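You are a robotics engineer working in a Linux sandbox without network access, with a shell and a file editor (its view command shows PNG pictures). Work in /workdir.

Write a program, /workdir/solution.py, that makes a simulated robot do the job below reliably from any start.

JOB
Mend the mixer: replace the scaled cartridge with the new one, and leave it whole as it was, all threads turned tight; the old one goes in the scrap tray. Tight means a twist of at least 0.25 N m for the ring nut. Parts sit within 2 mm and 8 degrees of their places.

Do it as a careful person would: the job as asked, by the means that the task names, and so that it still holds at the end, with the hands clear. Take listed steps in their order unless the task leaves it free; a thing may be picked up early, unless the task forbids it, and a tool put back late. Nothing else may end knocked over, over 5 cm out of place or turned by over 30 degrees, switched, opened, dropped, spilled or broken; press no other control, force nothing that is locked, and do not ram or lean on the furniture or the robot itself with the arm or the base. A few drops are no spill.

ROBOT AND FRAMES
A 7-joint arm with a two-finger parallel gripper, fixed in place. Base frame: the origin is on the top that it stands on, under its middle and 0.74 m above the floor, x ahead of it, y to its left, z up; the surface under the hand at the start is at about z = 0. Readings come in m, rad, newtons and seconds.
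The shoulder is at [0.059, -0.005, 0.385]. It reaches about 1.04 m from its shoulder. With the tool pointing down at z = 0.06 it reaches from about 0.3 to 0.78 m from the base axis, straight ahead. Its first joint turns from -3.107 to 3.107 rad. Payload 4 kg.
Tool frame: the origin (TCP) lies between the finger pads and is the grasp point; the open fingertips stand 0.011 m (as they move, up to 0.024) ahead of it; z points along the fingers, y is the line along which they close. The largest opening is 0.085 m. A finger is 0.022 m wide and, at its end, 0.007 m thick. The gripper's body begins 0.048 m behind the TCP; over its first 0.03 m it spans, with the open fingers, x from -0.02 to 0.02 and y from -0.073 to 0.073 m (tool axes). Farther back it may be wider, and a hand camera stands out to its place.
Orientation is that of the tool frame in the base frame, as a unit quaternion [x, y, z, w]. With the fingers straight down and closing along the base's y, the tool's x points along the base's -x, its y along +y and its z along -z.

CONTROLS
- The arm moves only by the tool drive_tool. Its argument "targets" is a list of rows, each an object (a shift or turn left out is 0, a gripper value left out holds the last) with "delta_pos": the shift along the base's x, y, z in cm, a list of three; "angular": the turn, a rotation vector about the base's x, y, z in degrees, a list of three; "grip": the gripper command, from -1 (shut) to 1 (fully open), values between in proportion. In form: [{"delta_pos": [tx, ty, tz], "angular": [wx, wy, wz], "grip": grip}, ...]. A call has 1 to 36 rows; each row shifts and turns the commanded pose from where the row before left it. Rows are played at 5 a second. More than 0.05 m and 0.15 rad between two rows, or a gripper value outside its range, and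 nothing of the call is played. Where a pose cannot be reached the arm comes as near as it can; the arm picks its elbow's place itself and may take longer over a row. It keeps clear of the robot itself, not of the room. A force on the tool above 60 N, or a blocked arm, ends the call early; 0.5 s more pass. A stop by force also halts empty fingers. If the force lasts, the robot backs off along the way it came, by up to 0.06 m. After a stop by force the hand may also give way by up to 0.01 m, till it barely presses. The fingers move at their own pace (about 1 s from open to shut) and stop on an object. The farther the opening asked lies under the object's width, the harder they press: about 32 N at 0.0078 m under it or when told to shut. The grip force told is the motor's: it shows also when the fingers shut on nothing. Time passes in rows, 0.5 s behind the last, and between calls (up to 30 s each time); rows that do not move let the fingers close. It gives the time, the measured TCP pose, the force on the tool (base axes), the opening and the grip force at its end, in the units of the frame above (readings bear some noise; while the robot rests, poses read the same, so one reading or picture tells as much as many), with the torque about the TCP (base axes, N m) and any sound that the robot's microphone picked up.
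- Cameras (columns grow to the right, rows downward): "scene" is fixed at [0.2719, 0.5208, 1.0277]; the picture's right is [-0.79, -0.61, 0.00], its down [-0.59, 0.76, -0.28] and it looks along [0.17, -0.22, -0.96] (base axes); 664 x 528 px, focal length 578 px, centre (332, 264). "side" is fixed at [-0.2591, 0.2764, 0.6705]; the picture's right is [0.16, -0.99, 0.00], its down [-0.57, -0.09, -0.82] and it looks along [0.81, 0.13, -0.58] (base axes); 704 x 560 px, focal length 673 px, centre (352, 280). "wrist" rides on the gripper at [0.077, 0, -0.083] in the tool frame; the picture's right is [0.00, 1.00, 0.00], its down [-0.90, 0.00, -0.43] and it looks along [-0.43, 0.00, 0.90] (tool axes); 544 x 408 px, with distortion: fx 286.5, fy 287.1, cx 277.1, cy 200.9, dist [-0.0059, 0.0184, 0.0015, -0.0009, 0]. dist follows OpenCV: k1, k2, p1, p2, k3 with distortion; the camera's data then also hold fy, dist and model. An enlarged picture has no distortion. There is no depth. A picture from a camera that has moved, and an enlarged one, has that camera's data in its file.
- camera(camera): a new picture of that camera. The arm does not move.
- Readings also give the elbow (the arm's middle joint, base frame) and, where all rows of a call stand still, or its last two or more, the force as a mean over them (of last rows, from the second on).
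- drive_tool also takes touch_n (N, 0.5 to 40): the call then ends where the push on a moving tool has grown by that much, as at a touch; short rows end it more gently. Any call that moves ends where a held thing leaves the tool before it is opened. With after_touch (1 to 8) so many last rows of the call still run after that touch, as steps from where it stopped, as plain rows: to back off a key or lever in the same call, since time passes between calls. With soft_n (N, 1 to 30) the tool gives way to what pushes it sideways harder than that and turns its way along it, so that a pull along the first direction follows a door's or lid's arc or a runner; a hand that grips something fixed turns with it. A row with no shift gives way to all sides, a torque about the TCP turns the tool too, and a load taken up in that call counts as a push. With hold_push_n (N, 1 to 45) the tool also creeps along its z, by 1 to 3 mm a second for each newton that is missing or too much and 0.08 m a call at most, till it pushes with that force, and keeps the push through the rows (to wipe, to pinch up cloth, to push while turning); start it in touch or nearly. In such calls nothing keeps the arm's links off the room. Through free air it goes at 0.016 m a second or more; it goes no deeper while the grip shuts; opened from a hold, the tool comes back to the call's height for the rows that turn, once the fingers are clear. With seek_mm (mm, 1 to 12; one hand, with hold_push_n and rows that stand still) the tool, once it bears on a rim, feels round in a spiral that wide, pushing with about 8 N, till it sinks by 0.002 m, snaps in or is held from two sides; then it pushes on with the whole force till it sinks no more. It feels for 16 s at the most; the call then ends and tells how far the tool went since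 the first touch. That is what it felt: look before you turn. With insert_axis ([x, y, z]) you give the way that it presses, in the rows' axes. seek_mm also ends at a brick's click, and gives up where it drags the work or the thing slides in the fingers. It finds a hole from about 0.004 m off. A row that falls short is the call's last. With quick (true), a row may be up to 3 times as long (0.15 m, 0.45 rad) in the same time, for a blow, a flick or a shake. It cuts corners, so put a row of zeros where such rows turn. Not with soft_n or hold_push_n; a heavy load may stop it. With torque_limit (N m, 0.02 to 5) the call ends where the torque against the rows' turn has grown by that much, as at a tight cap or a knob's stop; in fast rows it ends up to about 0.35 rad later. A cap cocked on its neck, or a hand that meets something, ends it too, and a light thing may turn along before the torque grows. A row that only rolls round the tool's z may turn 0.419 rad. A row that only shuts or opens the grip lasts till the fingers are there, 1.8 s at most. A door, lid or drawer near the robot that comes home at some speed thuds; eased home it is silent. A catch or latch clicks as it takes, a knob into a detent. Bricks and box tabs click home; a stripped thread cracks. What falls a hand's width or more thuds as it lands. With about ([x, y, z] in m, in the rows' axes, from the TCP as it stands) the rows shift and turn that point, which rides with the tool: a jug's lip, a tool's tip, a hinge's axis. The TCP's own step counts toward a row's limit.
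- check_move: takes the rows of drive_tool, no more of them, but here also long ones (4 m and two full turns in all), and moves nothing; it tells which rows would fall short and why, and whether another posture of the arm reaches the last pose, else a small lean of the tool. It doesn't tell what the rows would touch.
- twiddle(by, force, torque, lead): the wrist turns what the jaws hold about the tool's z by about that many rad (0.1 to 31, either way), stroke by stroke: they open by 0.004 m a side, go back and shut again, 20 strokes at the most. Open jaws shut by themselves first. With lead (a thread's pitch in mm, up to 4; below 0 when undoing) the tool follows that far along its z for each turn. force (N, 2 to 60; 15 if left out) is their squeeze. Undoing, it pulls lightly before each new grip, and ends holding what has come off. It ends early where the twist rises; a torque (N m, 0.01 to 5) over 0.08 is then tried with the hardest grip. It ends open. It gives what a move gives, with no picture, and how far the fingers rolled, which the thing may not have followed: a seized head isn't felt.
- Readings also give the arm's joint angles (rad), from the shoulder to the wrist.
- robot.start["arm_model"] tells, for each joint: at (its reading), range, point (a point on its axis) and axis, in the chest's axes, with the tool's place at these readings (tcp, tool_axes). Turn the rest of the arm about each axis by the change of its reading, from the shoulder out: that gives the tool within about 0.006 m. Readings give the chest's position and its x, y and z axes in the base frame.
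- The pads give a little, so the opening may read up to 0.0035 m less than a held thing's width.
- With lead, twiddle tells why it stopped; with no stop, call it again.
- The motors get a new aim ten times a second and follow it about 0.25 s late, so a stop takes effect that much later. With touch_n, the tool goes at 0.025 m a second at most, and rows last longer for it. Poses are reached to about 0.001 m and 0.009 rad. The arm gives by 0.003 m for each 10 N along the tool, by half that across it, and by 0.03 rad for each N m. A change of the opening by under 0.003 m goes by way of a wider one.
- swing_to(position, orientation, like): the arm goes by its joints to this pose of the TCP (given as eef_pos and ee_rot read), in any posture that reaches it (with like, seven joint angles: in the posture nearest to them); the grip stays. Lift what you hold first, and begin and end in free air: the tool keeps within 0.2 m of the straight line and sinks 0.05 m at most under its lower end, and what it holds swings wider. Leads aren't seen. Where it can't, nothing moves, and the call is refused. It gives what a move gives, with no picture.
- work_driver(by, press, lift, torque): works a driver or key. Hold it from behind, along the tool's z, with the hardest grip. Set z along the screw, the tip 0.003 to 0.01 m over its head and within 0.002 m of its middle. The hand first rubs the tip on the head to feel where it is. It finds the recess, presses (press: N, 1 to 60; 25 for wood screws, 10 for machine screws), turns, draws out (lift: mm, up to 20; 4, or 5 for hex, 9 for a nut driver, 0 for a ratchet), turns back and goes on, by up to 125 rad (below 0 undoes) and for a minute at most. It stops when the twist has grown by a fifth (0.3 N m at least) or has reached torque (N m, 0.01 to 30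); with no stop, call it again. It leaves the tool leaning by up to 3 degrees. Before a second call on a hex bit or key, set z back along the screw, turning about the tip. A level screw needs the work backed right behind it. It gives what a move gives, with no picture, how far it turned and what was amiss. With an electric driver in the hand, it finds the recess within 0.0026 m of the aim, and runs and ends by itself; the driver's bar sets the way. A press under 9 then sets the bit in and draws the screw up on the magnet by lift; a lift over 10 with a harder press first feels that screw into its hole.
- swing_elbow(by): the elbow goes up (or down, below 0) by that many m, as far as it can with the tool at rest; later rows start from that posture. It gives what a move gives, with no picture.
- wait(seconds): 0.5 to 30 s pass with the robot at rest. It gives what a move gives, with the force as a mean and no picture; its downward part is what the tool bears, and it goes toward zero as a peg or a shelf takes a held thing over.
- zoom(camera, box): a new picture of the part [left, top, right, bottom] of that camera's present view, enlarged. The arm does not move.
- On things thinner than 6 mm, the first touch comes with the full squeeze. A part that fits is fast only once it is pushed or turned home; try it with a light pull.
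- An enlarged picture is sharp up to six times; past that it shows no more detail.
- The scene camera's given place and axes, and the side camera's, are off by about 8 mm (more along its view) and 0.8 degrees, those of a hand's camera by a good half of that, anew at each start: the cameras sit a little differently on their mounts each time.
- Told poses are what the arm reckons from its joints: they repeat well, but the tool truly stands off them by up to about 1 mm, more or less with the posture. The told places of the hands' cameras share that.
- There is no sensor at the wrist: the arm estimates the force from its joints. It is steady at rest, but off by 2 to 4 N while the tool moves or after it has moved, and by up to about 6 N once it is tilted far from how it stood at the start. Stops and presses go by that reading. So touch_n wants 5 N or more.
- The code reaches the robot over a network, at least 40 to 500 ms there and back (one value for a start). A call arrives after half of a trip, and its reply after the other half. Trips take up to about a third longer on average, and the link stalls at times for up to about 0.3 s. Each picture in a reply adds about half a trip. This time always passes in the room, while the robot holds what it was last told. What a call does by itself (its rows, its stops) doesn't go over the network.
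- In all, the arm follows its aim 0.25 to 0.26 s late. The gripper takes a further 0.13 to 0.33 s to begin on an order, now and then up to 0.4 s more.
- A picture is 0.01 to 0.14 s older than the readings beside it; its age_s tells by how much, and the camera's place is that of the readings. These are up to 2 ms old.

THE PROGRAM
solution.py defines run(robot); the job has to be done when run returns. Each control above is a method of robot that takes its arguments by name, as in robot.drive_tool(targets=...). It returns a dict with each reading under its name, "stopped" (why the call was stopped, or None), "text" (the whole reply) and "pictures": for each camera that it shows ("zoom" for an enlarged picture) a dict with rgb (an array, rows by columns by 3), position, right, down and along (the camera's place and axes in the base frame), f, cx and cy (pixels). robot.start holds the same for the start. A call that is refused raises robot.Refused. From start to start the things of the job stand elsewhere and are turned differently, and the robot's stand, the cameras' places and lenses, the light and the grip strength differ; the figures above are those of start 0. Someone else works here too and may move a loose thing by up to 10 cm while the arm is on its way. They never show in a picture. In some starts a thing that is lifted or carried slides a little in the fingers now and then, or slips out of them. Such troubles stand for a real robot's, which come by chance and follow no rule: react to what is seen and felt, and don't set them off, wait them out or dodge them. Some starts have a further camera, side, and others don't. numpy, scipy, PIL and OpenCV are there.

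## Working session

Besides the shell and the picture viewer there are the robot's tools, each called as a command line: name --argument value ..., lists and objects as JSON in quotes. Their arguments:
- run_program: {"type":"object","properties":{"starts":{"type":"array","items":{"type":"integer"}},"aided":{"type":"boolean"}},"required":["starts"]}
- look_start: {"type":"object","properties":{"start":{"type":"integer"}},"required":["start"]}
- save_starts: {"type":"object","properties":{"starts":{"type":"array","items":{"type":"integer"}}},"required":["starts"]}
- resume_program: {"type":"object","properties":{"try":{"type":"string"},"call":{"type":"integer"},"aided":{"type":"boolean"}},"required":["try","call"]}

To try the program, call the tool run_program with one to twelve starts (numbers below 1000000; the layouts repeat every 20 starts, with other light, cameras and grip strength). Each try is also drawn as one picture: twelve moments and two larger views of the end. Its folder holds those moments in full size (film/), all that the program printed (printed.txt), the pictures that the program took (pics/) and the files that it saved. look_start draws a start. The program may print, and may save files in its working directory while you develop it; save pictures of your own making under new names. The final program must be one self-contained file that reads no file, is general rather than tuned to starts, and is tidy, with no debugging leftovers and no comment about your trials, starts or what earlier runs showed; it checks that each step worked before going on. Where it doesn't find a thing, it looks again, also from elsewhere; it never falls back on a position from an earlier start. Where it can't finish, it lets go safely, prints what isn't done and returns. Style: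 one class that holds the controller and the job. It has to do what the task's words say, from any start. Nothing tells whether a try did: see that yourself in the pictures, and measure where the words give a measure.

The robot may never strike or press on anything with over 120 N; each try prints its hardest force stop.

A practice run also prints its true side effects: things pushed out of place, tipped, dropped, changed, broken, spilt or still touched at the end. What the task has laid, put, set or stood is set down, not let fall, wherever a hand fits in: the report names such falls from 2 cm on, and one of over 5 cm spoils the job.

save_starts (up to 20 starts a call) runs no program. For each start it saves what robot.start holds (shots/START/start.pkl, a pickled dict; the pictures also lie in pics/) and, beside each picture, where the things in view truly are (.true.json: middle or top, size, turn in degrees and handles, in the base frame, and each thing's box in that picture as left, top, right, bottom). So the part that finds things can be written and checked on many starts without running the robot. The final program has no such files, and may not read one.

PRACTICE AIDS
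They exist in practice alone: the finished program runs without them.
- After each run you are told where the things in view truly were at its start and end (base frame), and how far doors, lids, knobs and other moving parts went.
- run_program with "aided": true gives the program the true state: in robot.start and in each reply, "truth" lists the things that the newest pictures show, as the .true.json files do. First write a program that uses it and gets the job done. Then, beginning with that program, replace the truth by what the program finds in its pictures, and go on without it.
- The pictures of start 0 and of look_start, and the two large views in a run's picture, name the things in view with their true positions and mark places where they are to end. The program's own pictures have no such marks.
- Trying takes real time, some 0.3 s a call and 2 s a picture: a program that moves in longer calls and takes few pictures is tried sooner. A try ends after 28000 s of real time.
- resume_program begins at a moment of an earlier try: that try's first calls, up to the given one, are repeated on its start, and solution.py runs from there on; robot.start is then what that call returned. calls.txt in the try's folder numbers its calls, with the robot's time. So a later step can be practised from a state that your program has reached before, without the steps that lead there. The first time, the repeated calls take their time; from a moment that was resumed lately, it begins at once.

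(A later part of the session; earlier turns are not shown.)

run_program --starts '[100,101,102,103,104,105,106,107,108,109,110,111]'

```text
start 100: the program ran to its end; ended at 449 s after 260 calls; force stops 0; side effects: none; picture: runs/034_start100/film.png
truly, at the start (base frame, m): new cartridge middle [0.242, 0.16, 0.04], turned 112.0 degrees; tap lever middle [0.429, 0.349, 0.146], turned -135.0 degrees; dome cover middle [0.453, 0.325, 0.114], turned -135.0 degrees; mixer scrap top [0.615, 0.544, 0.004], turned -135.0 degrees; leaflet middle [0.651, 0.121, 0.133], turned -132.0 degrees; scrap tray middle [0.615, 0.544, 0.018], turned -135.0 degrees
truly, at the end (base frame, m): new cartridge middle [0.452, 0.325, 0.114], turned -135.0 degrees; tap lever middle [0.428, 0.348, 0.146], turned -134.0 degrees; dome cover middle [0.453, 0.325, 0.114], turned -135.0 degrees; scaled cartridge middle [0.602, 0.531, 0.044], turned -135.0 degrees; mixer scrap top [0.615, 0.544, 0.004], turned -135.0 degrees; leaflet middle [0.651, 0.121, 0.133], turned -132.0 degrees; scrap tray middle [0.615, 0.544, 0.018], turned -135.0 degrees
The ring nut is tight, with a twist of 0.57 N m.
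The mixer is mended.

start 101: the program ran to its end; ended at 475 s after 266 calls; force stops 0; side effects: none; picture: runs/034_start101/film.png
truly, at the start (base frame, m): new cartridge middle [0.3, 0.04, 0.04], turned -171.0 degrees; tap lever middle [0.45, -0.007, 0.146], turned 180.0 degrees; dome cover middle [0.45, -0.04, 0.114], turned 180.0 degrees; mixer scrap top [0.72, 0.0, 0.004], turned 180.0 degrees
truly, at the end (base frame, m): new cartridge middle [0.451, -0.04, 0.114], turned -180.0 degrees; tap lever middle [0.451, -0.007, 0.146], turned 179.0 degrees; dome cover middle [0.45, -0.04, 0.114], turned -178.0 degrees; scaled cartridge middle [0.71, 0.0, 0.044], turned 179.0 degrees; mixer scrap top [0.72, 0.0, 0.004], turned -180.0 degrees; leaflet middle [0.36, -0.293, 0.133], turned 169.0 degrees; scrap tray middle [0.72, 0.0, 0.018], turned -180.0 degrees
The ring nut is tight, with a twist of 0.67 N m.
The mixer is mended.

start 102: the program ran to its end; ended at 418 s after 262 calls; force stops 0; side effects: none; picture: runs/034_start102/film.png
truly, at the start (base frame, m): new cartridge middle [0.003, -0.229, 0.04], turned 134.0 degrees; tap lever middle [0.043, -0.4, 0.146], turned 90.0 degrees; dome cover middle [0.01, -0.4, 0.114], turned 90.0 degrees; mixer scrap top [0.05, -0.67, 0.004], turned 90.0 degrees; leaflet middle [-0.213, -0.296, 0.133], turned 91.0 degrees; scrap tray middle [0.05, -0.67, 0.018], turned 90.0 degrees
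truly, at the end (base frame, m): new cartridge middle [0.009, -0.4, 0.114], turned 89.0 degrees; tap lever middle [0.043, -0.4, 0.146], turned 89.0 degrees; dome cover middle [0.01, -0.4, 0.114], turned 90.0 degrees; scaled cartridge middle [0.051, -0.652, 0.044], turned 89.0 degrees; mixer scrap top [0.05, -0.67, 0.004], turned 90.0 degrees; leaflet middle [-0.213, -0.296, 0.133], turned 91.0 degrees; scrap tray middle [0.05, -0.67, 0.018], turned 90.0 degrees
The ring nut is tight, with a twist of 0.49 N m.
The mixer is mended.

start 103: the program ran to its end; ended at 703 s after 379 calls; force stops 0; side effects: none; picture: runs/034_start103/film.png
truly, at the start (base frame, m): new cartridge middle [0.289, -0.067, 0.04], turned 90.0 degrees; tap lever middle [0.5, -0.007, 0.146], turned 180.0 degrees; dome cover middle [0.5, -0.04, 0.114], turned 180.0 degrees; mixer scrap top [0.77, 0.0, 0.004], turned 180.0 degrees
truly, at the end (base frame, m): new cartridge middle [0.5, -0.04, 0.114], turned -179.0 degrees; tap lever middle [0.5, -0.007, 0.146], turned -180.0 degrees; dome cover middle [0.5, -0.04, 0.114], turned 173.0 degrees; scaled cartridge middle [0.755, -0.001, 0.044], turned 180.0 degrees; mixer scrap top [0.77, 0.0, 0.004], turned -180.0 degrees; leaflet middle [0.563, -0.287, 0.133], turned 162.0 degrees; scrap tray middle [0.77, 0.0, 0.018], turned -180.0 degrees
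Trying again: the ring nut slipped out.
Trying again: the ring nut is no longer where it was.
The ring nut is tight, with a twist of 0.50 N m.
The mixer is mended.

start 104: the program ran to its end; ended at 435 s after 271 calls; force stops 0; side effects: none; picture: runs/034_start104/film.png
truly, at the start (base frame, m): new cartridge middle [0.36, 0.09, 0.04], turned -50.0 degrees; tap lever middle [0.5, 0.043, 0.146], turned 180.0 degrees; dome cover middle [0.5, 0.01, 0.114], turned 180.0 degrees; mixer scrap top [0.77, 0.05, 0.004], turned 180.0 degrees; leaflet middle [0.407, -0.273, 0.133], turned -168.0 degrees
truly, at the end (base frame, m): new cartridge middle [0.5, 0.01, 0.114], turned -180.0 degrees; tap lever middle [0.5, 0.044, 0.146], turned 180.0 degrees; dome cover middle [0.5, 0.01, 0.114], turned 179.0 degrees; scaled cartridge middle [0.753, 0.05, 0.044], turned -180.0 degrees; mixer scrap top [0.77, 0.05, 0.004], turned -180.0 degrees; leaflet middle [0.407, -0.273, 0.133], turned -168.0 degrees; scrap tray middle [0.77, 0.05, 0.018], turned -180.0 degrees
The ring nut is tight, with a twist of 0.63 N m.
The mixer is mended.

start 105: the program ran to its end; ended at 446 s after 271 calls; force stops 0; side effects: none; picture: runs/034_start105/film.png
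truly, at the start (base frame, m): new cartridge middle [0.187, -0.21, 0.04], turned 148.0 degrees; tap lever middle [0.349, -0.429, 0.146], turned 135.0 degrees; dome cover middle [0.325, -0.453, 0.114], turned 135.0 degrees; mixer scrap top [0.544, -0.615, 0.004], turned 135.0 degrees; leaflet middle [0.127, -0.597, 0.133], turned 142.0 degrees
truly, at the end (base frame, m): new cartridge middle [0.326, -0.452, 0.114], turned 135.0 degrees; tap lever middle [0.349, -0.428, 0.146], turned 134.0 degrees; dome cover middle [0.325, -0.453, 0.114], turned 134.0 degrees; scaled cartridge middle [0.534, -0.6, 0.044], turned 135.0 degrees; mixer scrap top [0.544, -0.615, 0.004], turned 135.0 degrees; leaflet middle [0.127, -0.597, 0.133], turned 142.0 degrees; scrap tray middle [0.544, -0.615, 0.018], turned 135.0 degrees
The ring nut is tight, with a twist of 0.64 N m.
The mixer is mended.

start 106: the program ran to its end; ended at 542 s after 278 calls; force stops 0; side effects: none; picture: runs/034_start106/film.png
truly, at the start (base frame, m): new cartridge middle [0.359, -0.004, 0.04], turned -134.0 degrees; tap lever middle [0.55, -0.107, 0.146], turned 180.0 degrees; dome cover middle [0.55, -0.14, 0.114], turned 180.0 degrees; mixer scrap top [0.82, -0.1, 0.004], turned 180.0 degrees; leaflet middle [0.635, -0.361, 0.133], turned 179.0 degrees
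truly, at the end (base frame, m): new cartridge middle [0.551, -0.14, 0.114], turned 179.0 degrees; tap lever middle [0.551, -0.107, 0.146], turned 179.0 degrees; dome cover middle [0.55, -0.14, 0.114], turned 178.0 degrees; scaled cartridge middle [0.804, -0.101, 0.044], turned 165.0 degrees; mixer scrap top [0.82, -0.1, 0.004], turned -180.0 degrees; leaflet middle [0.635, -0.361, 0.133], turned 179.0 degrees; scrap tray middle [0.82, -0.1, 0.018], turned -180.0 degrees
The ring nut is tight, with a twist of 0.56 N m.
The mixer is mended.

start 107: the program ran to its end; ended at 454 s after 269 calls; force stops 0; side effects: none; picture: runs/034_start107/film.png
truly, at the start (base frame, m): new cartridge middle [0.349, 0.145, 0.04], turned -157.0 degrees; tap lever middle [0.49, -0.146, 0.146], turned 135.0 degrees; dome cover middle [0.467, -0.17, 0.114], turned 135.0 degrees; mixer scrap top [0.686, -0.332, 0.004], turned 135.0 degrees
truly, at the end (base frame, m): new cartridge middle [0.466, -0.17, 0.114], turned 134.0 degrees; tap lever middle [0.49, -0.146, 0.146], turned 134.0 degrees; dome cover middle [0.467, -0.17, 0.114], turned 137.0 degrees; scaled cartridge middle [0.671, -0.324, 0.044], turned 150.0 degrees; mixer scrap top [0.686, -0.332, 0.004], turned 135.0 degrees; leaflet middle [0.32, -0.301, 0.133], turned 136.0 degrees; scrap tray middle [0.686, -0.332, 0.018], turned 135.0 degrees
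The ring nut is tight, with a twist of 0.48 N m.
The mixer is mended.

start 108: the program ran to its end; ended at 518 s after 284 calls; force stops 0; side effects: none; picture: runs/034_start108/film.png
truly, at the start (base frame, m): new cartridge middle [0.226, 0.805, 0.04], turned 21.0 degrees; tap lever middle [0.244, 0.55, 0.146], turned 90.0 degrees; dome cover middle [0.21, 0.55, 0.114], turned 90.0 degrees; mixer scrap top [0.25, 0.28, 0.004], turned 90.0 degrees
truly, at the end (base frame, m): new cartridge middle [0.21, 0.55, 0.114], turned 90.0 degrees; tap lever middle [0.244, 0.55, 0.146], turned 90.0 degrees; dome cover middle [0.21, 0.55, 0.114], turned 89.0 degrees; scaled cartridge middle [0.251, 0.28, 0.044], turned 60.0 degrees; mixer scrap top [0.25, 0.28, 0.004], turned 90.0 degrees; leaflet middle [-0.042, 0.566, 0.133], turned 81.0 degrees; scrap tray middle [0.25, 0.28, 0.018], turned 90.0 degrees
The ring nut is tight, with a twist of 0.56 N m.
The mixer is mended.

start 109: the program ran to its end; ended at 504 s after 291 calls; force stops 0; side effects: none; picture: runs/034_start109/film.png
truly, at the start (base frame, m): new cartridge middle [0.377, 0.124, 0.04], turned -89.0 degrees; tap lever middle [0.55, 0.093, 0.146], turned 180.0 degrees; dome cover middle [0.55, 0.06, 0.114], turned 180.0 degrees; mixer scrap top [0.82, 0.1, 0.004], turned 180.0 degrees; leaflet middle [0.508, -0.147, 0.133], turned 177.0 degrees
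truly, at the end (base frame, m): new cartridge middle [0.551, 0.059, 0.114], turned -180.0 degrees; tap lever middle [0.551, 0.093, 0.146], turned 179.0 degrees; dome cover middle [0.55, 0.06, 0.114], turned -180.0 degrees; scaled cartridge middle [0.803, 0.098, 0.044], turned -165.0 degrees; mixer scrap top [0.82, 0.1, 0.004], turned -180.0 degrees; leaflet middle [0.508, -0.147, 0.133], turned 177.0 degrees; scrap tray middle [0.82, 0.1, 0.018], turned -180.0 degrees
The ring nut is tight, with a twist of 0.48 N m.
The mixer is mended.

start 110: the program ran to its end; ended at 476 s after 274 calls; force stops 0; side effects: none; picture: runs/034_start110/film.png
truly, at the start (base frame, m): new cartridge middle [0.334, 0.049, 0.04], turned -20.0 degrees; tap lever middle [0.5, -0.057, 0.146], turned 180.0 degrees; dome cover middle [0.5, -0.09, 0.114], turned 180.0 degrees; mixer scrap top [0.77, -0.05, 0.004], turned 180.0 degrees; leaflet middle [0.421, -0.284, 0.133], turned -177.0 degrees
truly, at the end (base frame, m): new cartridge middle [0.5, -0.09, 0.114], turned 180.0 degrees; tap lever middle [0.499, -0.057, 0.146], turned -180.0 degrees; dome cover middle [0.5, -0.09, 0.114], turned 176.0 degrees; scaled cartridge middle [0.753, -0.056, 0.044], turned -180.0 degrees; mixer scrap top [0.77, -0.05, 0.004], turned -180.0 degrees; leaflet middle [0.421, -0.284, 0.133], turned -177.0 degrees; scrap tray middle [0.77, -0.05, 0.018], turned -180.0 degrees
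The ring nut is tight, with a twist of 0.68 N m.
The mixer is mended.

start 111: the program ran to its end; ended at 542 s after 317 calls; force stops 0; side effects: none; picture: runs/034_start111/film.png
truly, at the start (base frame, m): new cartridge middle [0.311, -0.028, 0.04], turned -10.0 degrees; tap lever middle [0.45, -0.057, 0.146], turned 180.0 degrees; dome cover middle [0.45, -0.09, 0.114], turned 180.0 degrees; mixer scrap top [0.72, -0.05, 0.004], turned 180.0 degrees
truly, at the end (base frame, m): new cartridge middle [0.45, -0.091, 0.114], turned 179.0 degrees; tap lever middle [0.45, -0.057, 0.146], turned -180.0 degrees; dome cover middle [0.45, -0.09, 0.114], turned 177.0 degrees; scaled cartridge middle [0.708, -0.05, 0.044], turned -179.0 degrees; mixer scrap top [0.72, -0.05, 0.004], turned -180.0 degrees; leaflet middle [0.448, -0.385, 0.133], turned 176.0 degrees; scrap tray middle [0.72, -0.05, 0.018], turned -180.0 degrees
Trying again: the new cartridge slipped out.
The ring nut is tight, with a twist of 0.41 N m.
The mixer is mended.
```

```bash
cd /workdir; ls runs/034_start103 runs/034_start103/film
```

```text
runs/034_start103:
calls.txt
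film
film.png
pics
printed.txt
solution.py

runs/034_start103/film:
00_0s.png
01_34s.png
02_57s.png
03_94s.png
04_119s.png
05_167s.png
06_212s.png
07_299s.png
08_373s.png
09_520s.png
10_615s.png
11_703s.png
```

View /workdir/runs/034_start103/film.png

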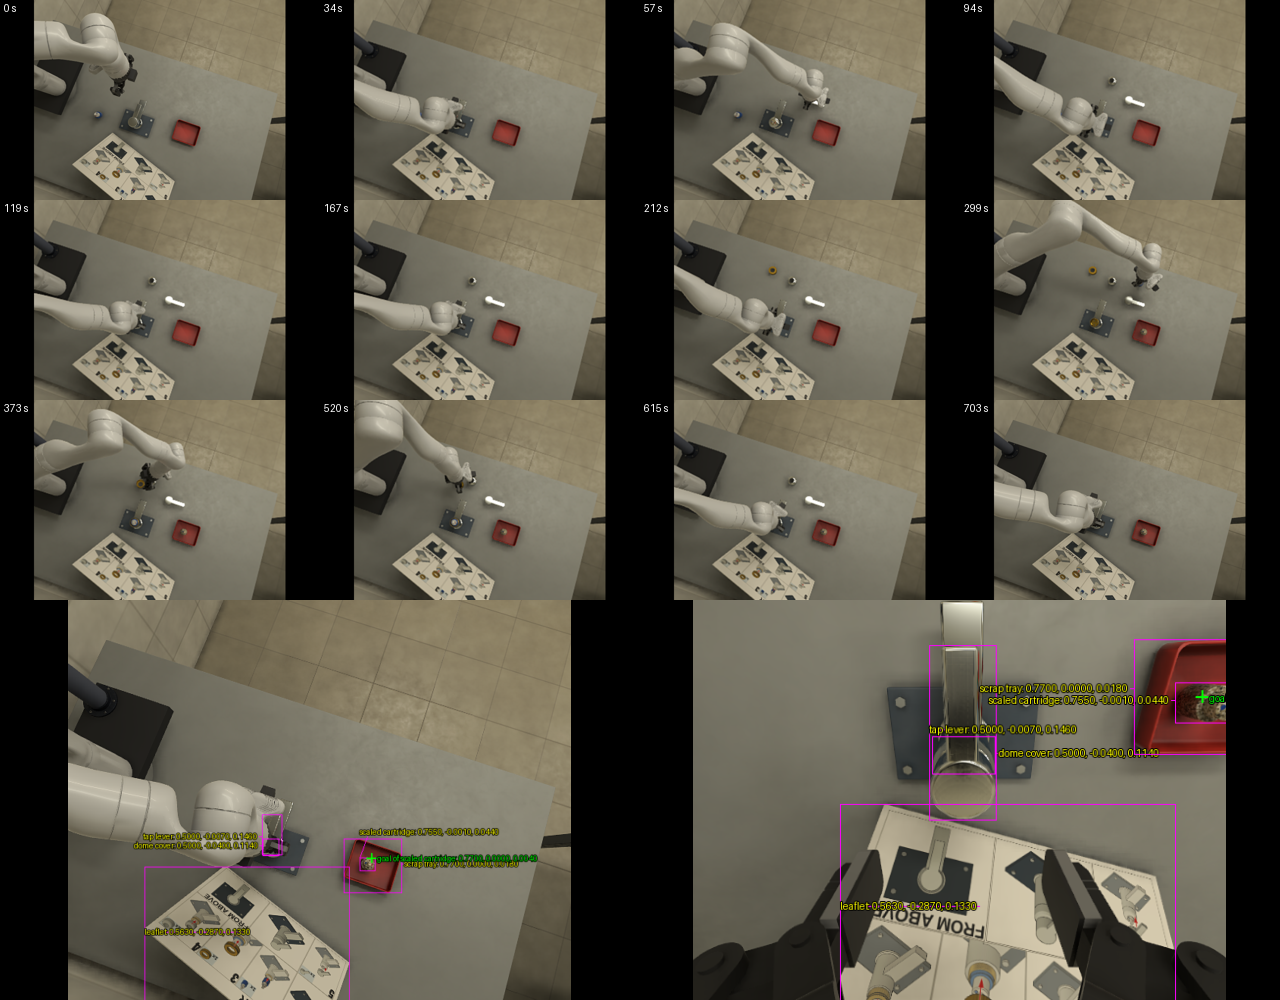

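run_program --starts '[112,113,114,115,116,117,118,119,1025,1027,1035,1034]'

```text
start 112: the program ran to its end; ended at 438 s after 266 calls; force stops 0; side effects: none; picture: runs/035_start112/film.png
truly, at the start (base frame, m): new cartridge middle [0.509, 0.176, 0.04], turned 54.0 degrees; tap lever middle [0.55, -0.007, 0.146], turned 180.0 degrees; dome cover middle [0.55, -0.04, 0.114], turned 180.0 degrees; mixer scrap top [0.82, 0.0, 0.004], turned 180.0 degrees
truly, at the end (base frame, m): new cartridge middle [0.55, -0.039, 0.114], turned -180.0 degrees; tap lever middle [0.55, -0.006, 0.146], turned 179.0 degrees; dome cover middle [0.55, -0.04, 0.114], turned -180.0 degrees; scaled cartridge middle [0.803, 0.001, 0.044], turned 180.0 degrees; mixer scrap top [0.82, 0.0, 0.004], turned -180.0 degrees; leaflet middle [0.43, -0.225, 0.133], turned 177.0 degrees; scrap tray middle [0.82, 0.0, 0.018], turned -180.0 degrees
The ring nut is tight, with a twist of 0.58 N m.
The mixer is mended.

start 113: the program ran to its end; ended at 523 s after 303 calls; force stops 0; side effects: none; picture: runs/035_start113/film.png
truly, at the start (base frame, m): new cartridge middle [0.409, 0.101, 0.04], turned 77.0 degrees; tap lever middle [0.55, 0.043, 0.146], turned 180.0 degrees; dome cover middle [0.55, 0.01, 0.114], turned 180.0 degrees; mixer scrap top [0.82, 0.05, 0.004], turned 180.0 degrees; leaflet middle [0.571, -0.193, 0.133], turned -166.0 degrees
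truly, at the end (base frame, m): new cartridge middle [0.55, 0.009, 0.114], turned 180.0 degrees; tap lever middle [0.55, 0.043, 0.146], turned 180.0 degrees; dome cover middle [0.55, 0.01, 0.114], turned 180.0 degrees; scaled cartridge middle [0.803, 0.045, 0.044], turned -180.0 degrees; mixer scrap top [0.82, 0.05, 0.004], turned -180.0 degrees; leaflet middle [0.571, -0.193, 0.133], turned -166.0 degrees; scrap tray middle [0.82, 0.05, 0.018], turned -180.0 degrees
The ring nut is tight, with a twist of 0.45 N m.
The mixer is mended.

start 114: the program ran to its end; ended at 464 s after 277 calls; force stops 0; side effects: none; picture: runs/035_start114/film.png
truly, at the start (base frame, m): new cartridge middle [0.222, 0.178, 0.04], turned -50.0 degrees; tap lever middle [0.358, 0.349, 0.146], turned -135.0 degrees; dome cover middle [0.382, 0.325, 0.114], turned -135.0 degrees; mixer scrap top [0.545, 0.544, 0.004], turned -135.0 degrees
truly, at the end (base frame, m): new cartridge middle [0.382, 0.326, 0.114], turned -135.0 degrees; tap lever middle [0.359, 0.349, 0.146], turned -136.0 degrees; dome cover middle [0.382, 0.325, 0.114], turned -135.0 degrees; scaled cartridge middle [0.532, 0.531, 0.044], turned -135.0 degrees; mixer scrap top [0.545, 0.544, 0.004], turned -135.0 degrees; leaflet middle [0.496, 0.146, 0.133], turned -128.0 degrees; scrap tray middle [0.545, 0.544, 0.018], turned -135.0 degrees
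The ring nut is tight, with a twist of 0.42 N m.
The mixer is mended.

start 115: the program ran to its end; ended at 439 s after 270 calls; force stops 0; side effects: none; picture: runs/035_start115/film.png
truly, at the start (base frame, m): new cartridge middle [0.335, 0.078, 0.04], turned 157.0 degrees; tap lever middle [0.55, -0.107, 0.146], turned 180.0 degrees; dome cover middle [0.55, -0.14, 0.114], turned 180.0 degrees; mixer scrap top [0.82, -0.1, 0.004], turned 180.0 degrees
truly, at the end (base frame, m): new cartridge middle [0.55, -0.141, 0.114], turned 179.0 degrees; tap lever middle [0.551, -0.107, 0.146], turned 180.0 degrees; dome cover middle [0.55, -0.14, 0.114], turned 178.0 degrees; scaled cartridge middle [0.803, -0.101, 0.044], turned 165.0 degrees; mixer scrap top [0.82, -0.1, 0.004], turned -180.0 degrees; leaflet middle [0.583, -0.36, 0.133], turned -179.0 degrees; scrap tray middle [0.82, -0.1, 0.018], turned -180.0 degrees
The ring nut is tight, with a twist of 0.66 N m.
The mixer is mended.

start 116: the program ran to its end; ended at 456 s after 276 calls; force stops 0; side effects: none; picture: runs/035_start116/film.png
truly, at the start (base frame, m): new cartridge middle [0.456, 0.067, 0.04], turned 115.0 degrees; tap lever middle [0.45, -0.107, 0.146], turned 180.0 degrees; dome cover middle [0.45, -0.14, 0.114], turned 180.0 degrees; mixer scrap top [0.72, -0.1, 0.004], turned 180.0 degrees; leaflet middle [0.483, -0.36, 0.133], turned -168.0 degrees; scrap tray middle [0.72, -0.1, 0.018], turned 180.0 degrees
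truly, at the end (base frame, m): new cartridge middle [0.449, -0.14, 0.114], turned -180.0 degrees; tap lever middle [0.45, -0.107, 0.146], turned 179.0 degrees; dome cover middle [0.45, -0.14, 0.114], turned 180.0 degrees; scaled cartridge middle [0.702, -0.098, 0.044], turned 165.0 degrees; mixer scrap top [0.72, -0.1, 0.004], turned -180.0 degrees; leaflet middle [0.483, -0.36, 0.133], turned -168.0 degrees; scrap tray middle [0.72, -0.1, 0.018], turned -180.0 degrees
The ring nut is tight, with a twist of 0.54 N m.
The mixer is mended.

start 117: the program ran to its end; ended at 525 s after 290 calls; force stops 0; side effects: none; picture: runs/035_start117/film.png
truly, at the start (base frame, m): new cartridge middle [0.192, 0.313, 0.04], turned 108.0 degrees; tap lever middle [0.157, 0.55, 0.146], turned -90.0 degrees; dome cover middle [0.19, 0.55, 0.114], turned -90.0 degrees; mixer scrap top [0.15, 0.82, 0.004], turned -90.0 degrees
truly, at the end (base frame, m): new cartridge middle [0.191, 0.55, 0.114], turned -90.0 degrees; tap lever middle [0.157, 0.551, 0.146], turned -90.0 degrees; dome cover middle [0.19, 0.55, 0.114], turned -88.0 degrees; scaled cartridge middle [0.148, 0.804, 0.044], turned -90.0 degrees; mixer scrap top [0.15, 0.82, 0.004], turned -90.0 degrees; leaflet middle [0.402, 0.675, 0.133], turned -99.0 degrees; scrap tray middle [0.15, 0.82, 0.018], turned -90.0 degrees
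The ring nut is tight, with a twist of 0.64 N m.
Trying again: the lever is no longer where it was.
The mixer is mended.

start 118: the program ran to its end; ended at 523 s after 296 calls; force stops 0; side effects: none; picture: runs/035_start118/film.png
truly, at the start (base frame, m): new cartridge middle [0.423, -0.13, 0.04], turned 17.0 degrees; tap lever middle [0.55, -0.057, 0.146], turned 180.0 degrees; dome cover middle [0.55, -0.09, 0.114], turned 180.0 degrees; mixer scrap top [0.82, -0.05, 0.004], turned 180.0 degrees; leaflet middle [0.424, -0.342, 0.133], turned -163.0 degrees
truly, at the end (base frame, m): new cartridge middle [0.55, -0.089, 0.114], turned 180.0 degrees; tap lever middle [0.55, -0.056, 0.146], turned 180.0 degrees; dome cover middle [0.55, -0.09, 0.114], turned 178.0 degrees; scaled cartridge middle [0.802, -0.047, 0.044], turned -179.0 degrees; mixer scrap top [0.82, -0.05, 0.004], turned -180.0 degrees; leaflet middle [0.424, -0.342, 0.133], turned -163.0 degrees; scrap tray middle [0.82, -0.05, 0.018], turned -180.0 degrees
The ring nut is tight, with a twist of 0.51 N m.
The mixer is mended.

start 119: the program ran to its end; ended at 422 s after 270 calls; force stops 0; side effects: none; picture: runs/035_start119/film.png
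truly, at the start (base frame, m): new cartridge middle [0.279, 0.095, 0.04], turned 69.0 degrees; tap lever middle [0.45, 0.093, 0.146], turned 180.0 degrees; dome cover middle [0.45, 0.06, 0.114], turned 180.0 degrees; mixer scrap top [0.72, 0.1, 0.004], turned 180.0 degrees; leaflet middle [0.412, -0.25, 0.133], turned 177.0 degrees
truly, at the end (base frame, m): new cartridge middle [0.451, 0.06, 0.114], turned -180.0 degrees; tap lever middle [0.451, 0.094, 0.146], turned 179.0 degrees; dome cover middle [0.45, 0.06, 0.114], turned 180.0 degrees; scaled cartridge middle [0.704, 0.095, 0.044], turned -165.0 degrees; mixer scrap top [0.72, 0.1, 0.004], turned 180.0 degrees; leaflet middle [0.412, -0.25, 0.133], turned 177.0 degrees; scrap tray middle [0.72, 0.1, 0.018], turned 180.0 degrees
The ring nut is tight, with a twist of 0.53 N m.
The mixer is mended.

start 1025: the program ran to its end; ended at 505 s after 287 calls; force stops 0; side effects: none; picture: runs/035_start1025/film.png
truly, at the start (base frame, m): new cartridge middle [0.187, -0.21, 0.04], turned 148.0 degrees; tap lever middle [0.349, -0.429, 0.146], turned 135.0 degrees; dome cover middle [0.325, -0.452, 0.114], turned 135.0 degrees; mixer scrap top [0.545, -0.615, 0.004], turned 135.0 degrees
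truly, at the end (base frame, m): new cartridge middle [0.325, -0.453, 0.114], turned 135.0 degrees; tap lever middle [0.349, -0.43, 0.146], turned 134.0 degrees; dome cover middle [0.325, -0.452, 0.114], turned 134.0 degrees; scaled cartridge middle [0.534, -0.602, 0.044], turned 134.0 degrees; mixer scrap top [0.545, -0.615, 0.004], turned 135.0 degrees; leaflet middle [0.127, -0.597, 0.133], turned 142.0 degrees; scrap tray middle [0.545, -0.615, 0.018], turned 135.0 degrees
Trying again: the new cartridge slipped out.
The ring nut is tight, with a twist of 0.75 N m.
The mixer is mended.

start 1027: the program ran to its end; ended at 517 s after 284 calls; force stops 0; side effects: none; picture: runs/035_start1027/film.png
truly, at the start (base frame, m): new cartridge middle [0.349, 0.145, 0.04], turned -157.0 degrees; tap lever middle [0.49, -0.146, 0.146], turned 135.0 degrees; dome cover middle [0.467, -0.17, 0.114], turned 135.0 degrees; mixer scrap top [0.686, -0.332, 0.004], turned 135.0 degrees; leaflet middle [0.32, -0.301, 0.133], turned 136.0 degrees
truly, at the end (base frame, m): new cartridge middle [0.467, -0.17, 0.114], turned 135.0 degrees; tap lever middle [0.491, -0.146, 0.146], turned 135.0 degrees; dome cover middle [0.467, -0.17, 0.114], turned 134.0 degrees; scaled cartridge middle [0.671, -0.324, 0.044], turned 150.0 degrees; mixer scrap top [0.686, -0.332, 0.004], turned 135.0 degrees; leaflet middle [0.32, -0.301, 0.133], turned 136.0 degrees; scrap tray middle [0.686, -0.332, 0.018], turned 135.0 degrees
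The ring nut is tight, with a twist of 0.59 N m.
Trying again: the lever is no longer where it was.
The mixer is mended.

start 1035: the program ran to its end; ended at 439 s after 275 calls; force stops 0; side effects: none; picture: runs/035_start1035/film.png
truly, at the start (base frame, m): new cartridge middle [0.335, 0.078, 0.04], turned 157.0 degrees; tap lever middle [0.55, -0.107, 0.146], turned 180.0 degrees; dome cover middle [0.55, -0.14, 0.114], turned 180.0 degrees; mixer scrap top [0.82, -0.1, 0.004], turned 180.0 degrees; leaflet middle [0.583, -0.36, 0.133], turned -179.0 degrees
truly, at the end (base frame, m): new cartridge middle [0.55, -0.14, 0.114], turned 179.0 degrees; tap lever middle [0.55, -0.107, 0.146], turned 180.0 degrees; dome cover middle [0.55, -0.14, 0.114], turned 179.0 degrees; scaled cartridge middle [0.803, -0.101, 0.044], turned 165.0 degrees; mixer scrap top [0.82, -0.1, 0.004], turned -180.0 degrees; leaflet middle [0.583, -0.36, 0.133], turned -179.0 degrees; scrap tray middle [0.82, -0.1, 0.018], turned -180.0 degrees
The ring nut is tight, with a twist of 0.76 N m.
The mixer is mended.

start 1034: the program ran to its end; ended at 550 s after 272 calls; force stops 0; side effects: none; picture: runs/035_start1034/film.png
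truly, at the start (base frame, m): new cartridge middle [0.222, 0.178, 0.04], turned -50.0 degrees; tap lever middle [0.358, 0.349, 0.146], turned -135.0 degrees; dome cover middle [0.382, 0.325, 0.114], turned -135.0 degrees; mixer scrap top [0.544, 0.544, 0.004], turned -135.0 degrees
truly, at the end (base frame, m): new cartridge middle [0.382, 0.325, 0.114], turned -135.0 degrees; tap lever middle [0.359, 0.349, 0.146], turned -136.0 degrees; dome cover middle [0.382, 0.325, 0.114], turned -135.0 degrees; scaled cartridge middle [0.533, 0.532, 0.044], turned -135.0 degrees; mixer scrap top [0.544, 0.544, 0.004], turned -135.0 degrees; leaflet middle [0.496, 0.146, 0.133], turned -128.0 degrees; scrap tray middle [0.544, 0.544, 0.018], turned -135.0 degrees
The ring nut is tight, with a twist of 0.50 N m.
The mixer is mended.
```

```bash
cd /workdir; python - <<'E'
import glob,cv2,numpy as np
T=[]
for f in sorted(glob.glob('runs/03[45]_start*/film.png')):
    im=cv2.resize(cv2.imread(f)[600:1000,693:1226],(300,225),interpolation=cv2.INTER_AREA); cv2.putText(im,f.split('start')[1].split('/')[0],(4,218),0,.6,(255,255,255),2); T.append(im)
cv2.imwrite('pics/ends.png',np.vstack([np.hstack(T[i:i+6]) for i in range(0,24,6)]))
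E
cmp solution.py dev/main.py && cmp solution.py runs/035_start1034/solution.py && cmp solution.py runs/034_start100/solution.py && echo same; grep -n -E 'open\(|pickle|truth|import |print\(|#' solution.py | grep -v -- '-----'
```

```text
same
6:from itertools import product, takewhile
7:from types import SimpleNamespace
9:import cv2
10:import numpy as np
11:from numpy.linalg import inv, norm
12:from scipy import ndimage
13:from scipy.spatial.transform import Rotation
238:# Behind the mixer are the wall and a sloping leaflet; till that is measured, the side is shunned.
299:        self.sound = ''         # the last thing heard
304:        self.trim = np.eye(4)   # the wrist camera's true pose within its told one
305:        self.at = {}            # where each thing was last seen or put
306:        self.lost = {}          # the points near which things have gone missing
307:        self.shunned = []       # points on the table where something unseen was in the way
308:        self.missed = []        # the tool poses of grips that came to nothing
309:        self.held = None        # the name of the part in the fingers, ...
310:        self.grip = None        # ... the grip that was chosen for it ...
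311:        self.hold = None        # ... and its pose in the tool frame
312:        self.mounted = set()    # the parts that are, or may have fallen, on the mixer
313:        self.handled = set()    # the parts that the fingers have closed on
1401:                print(f'The ring nut is tight, with a twist of {twist:.2f} N m.')
1483:                print(f'Trying again: {setback}.')
1497:            print('The mixer is mended.')
1499:            print(f"Stopped, as {trouble}. Not done: {', '.join(step[0] for step in steps)}.")
1503:            print(f'The hand is not clear, as {trouble}.')
```

View /workdir/pics/ends.png

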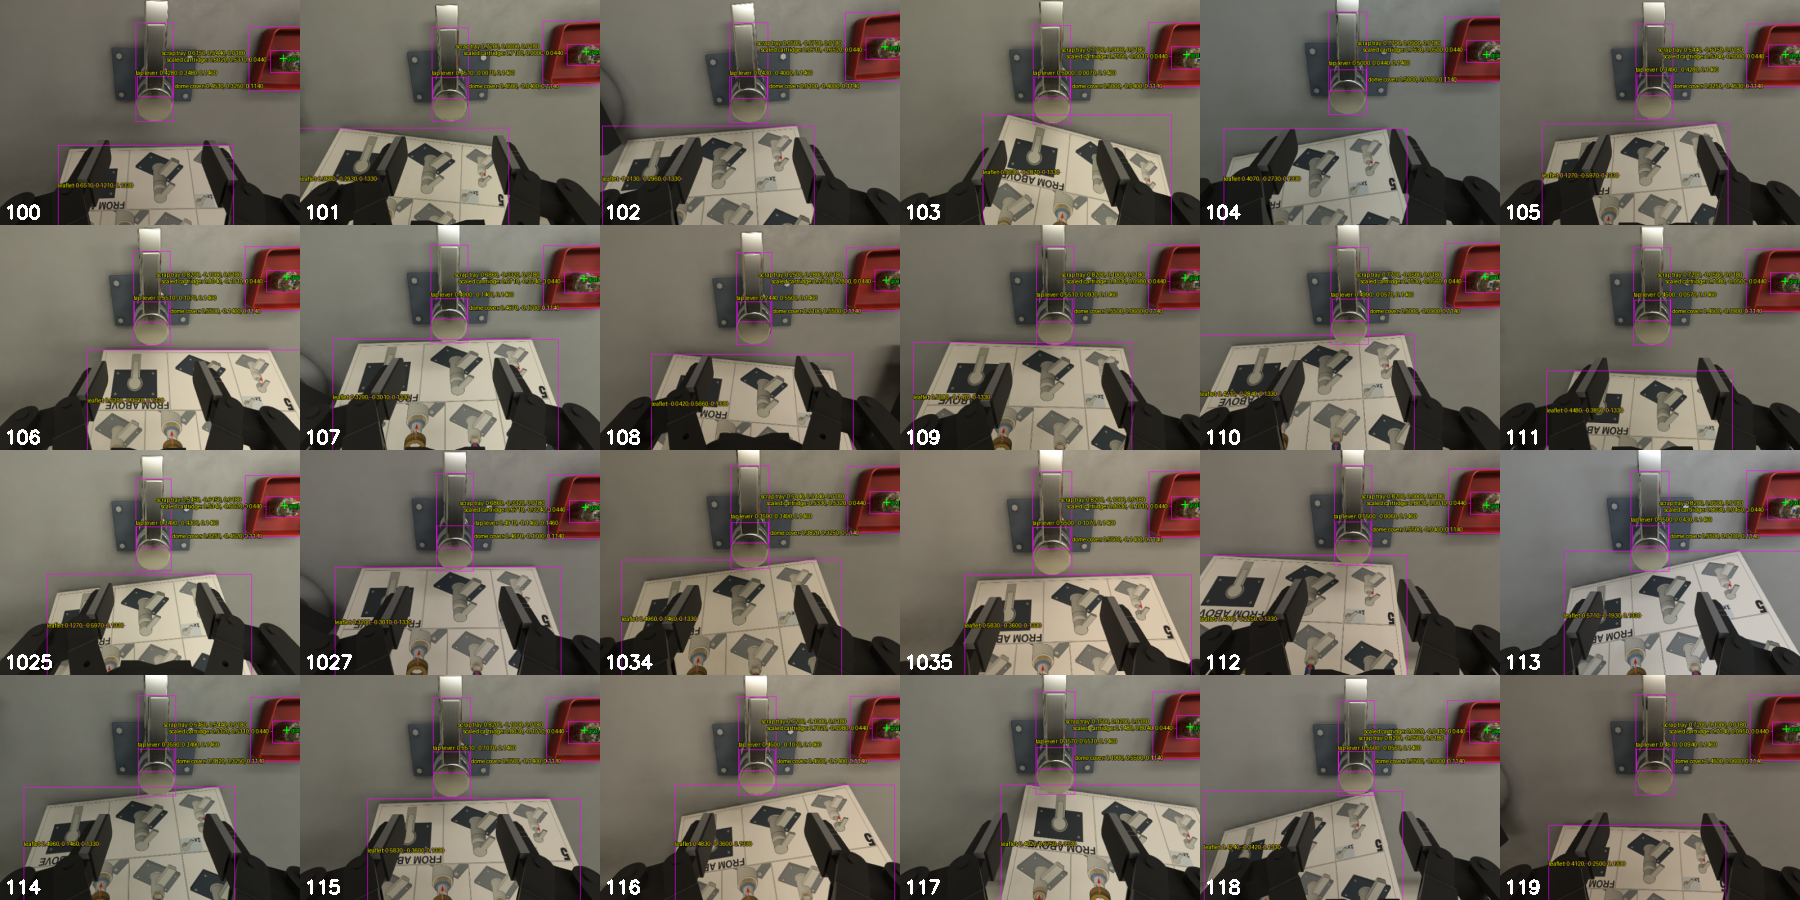

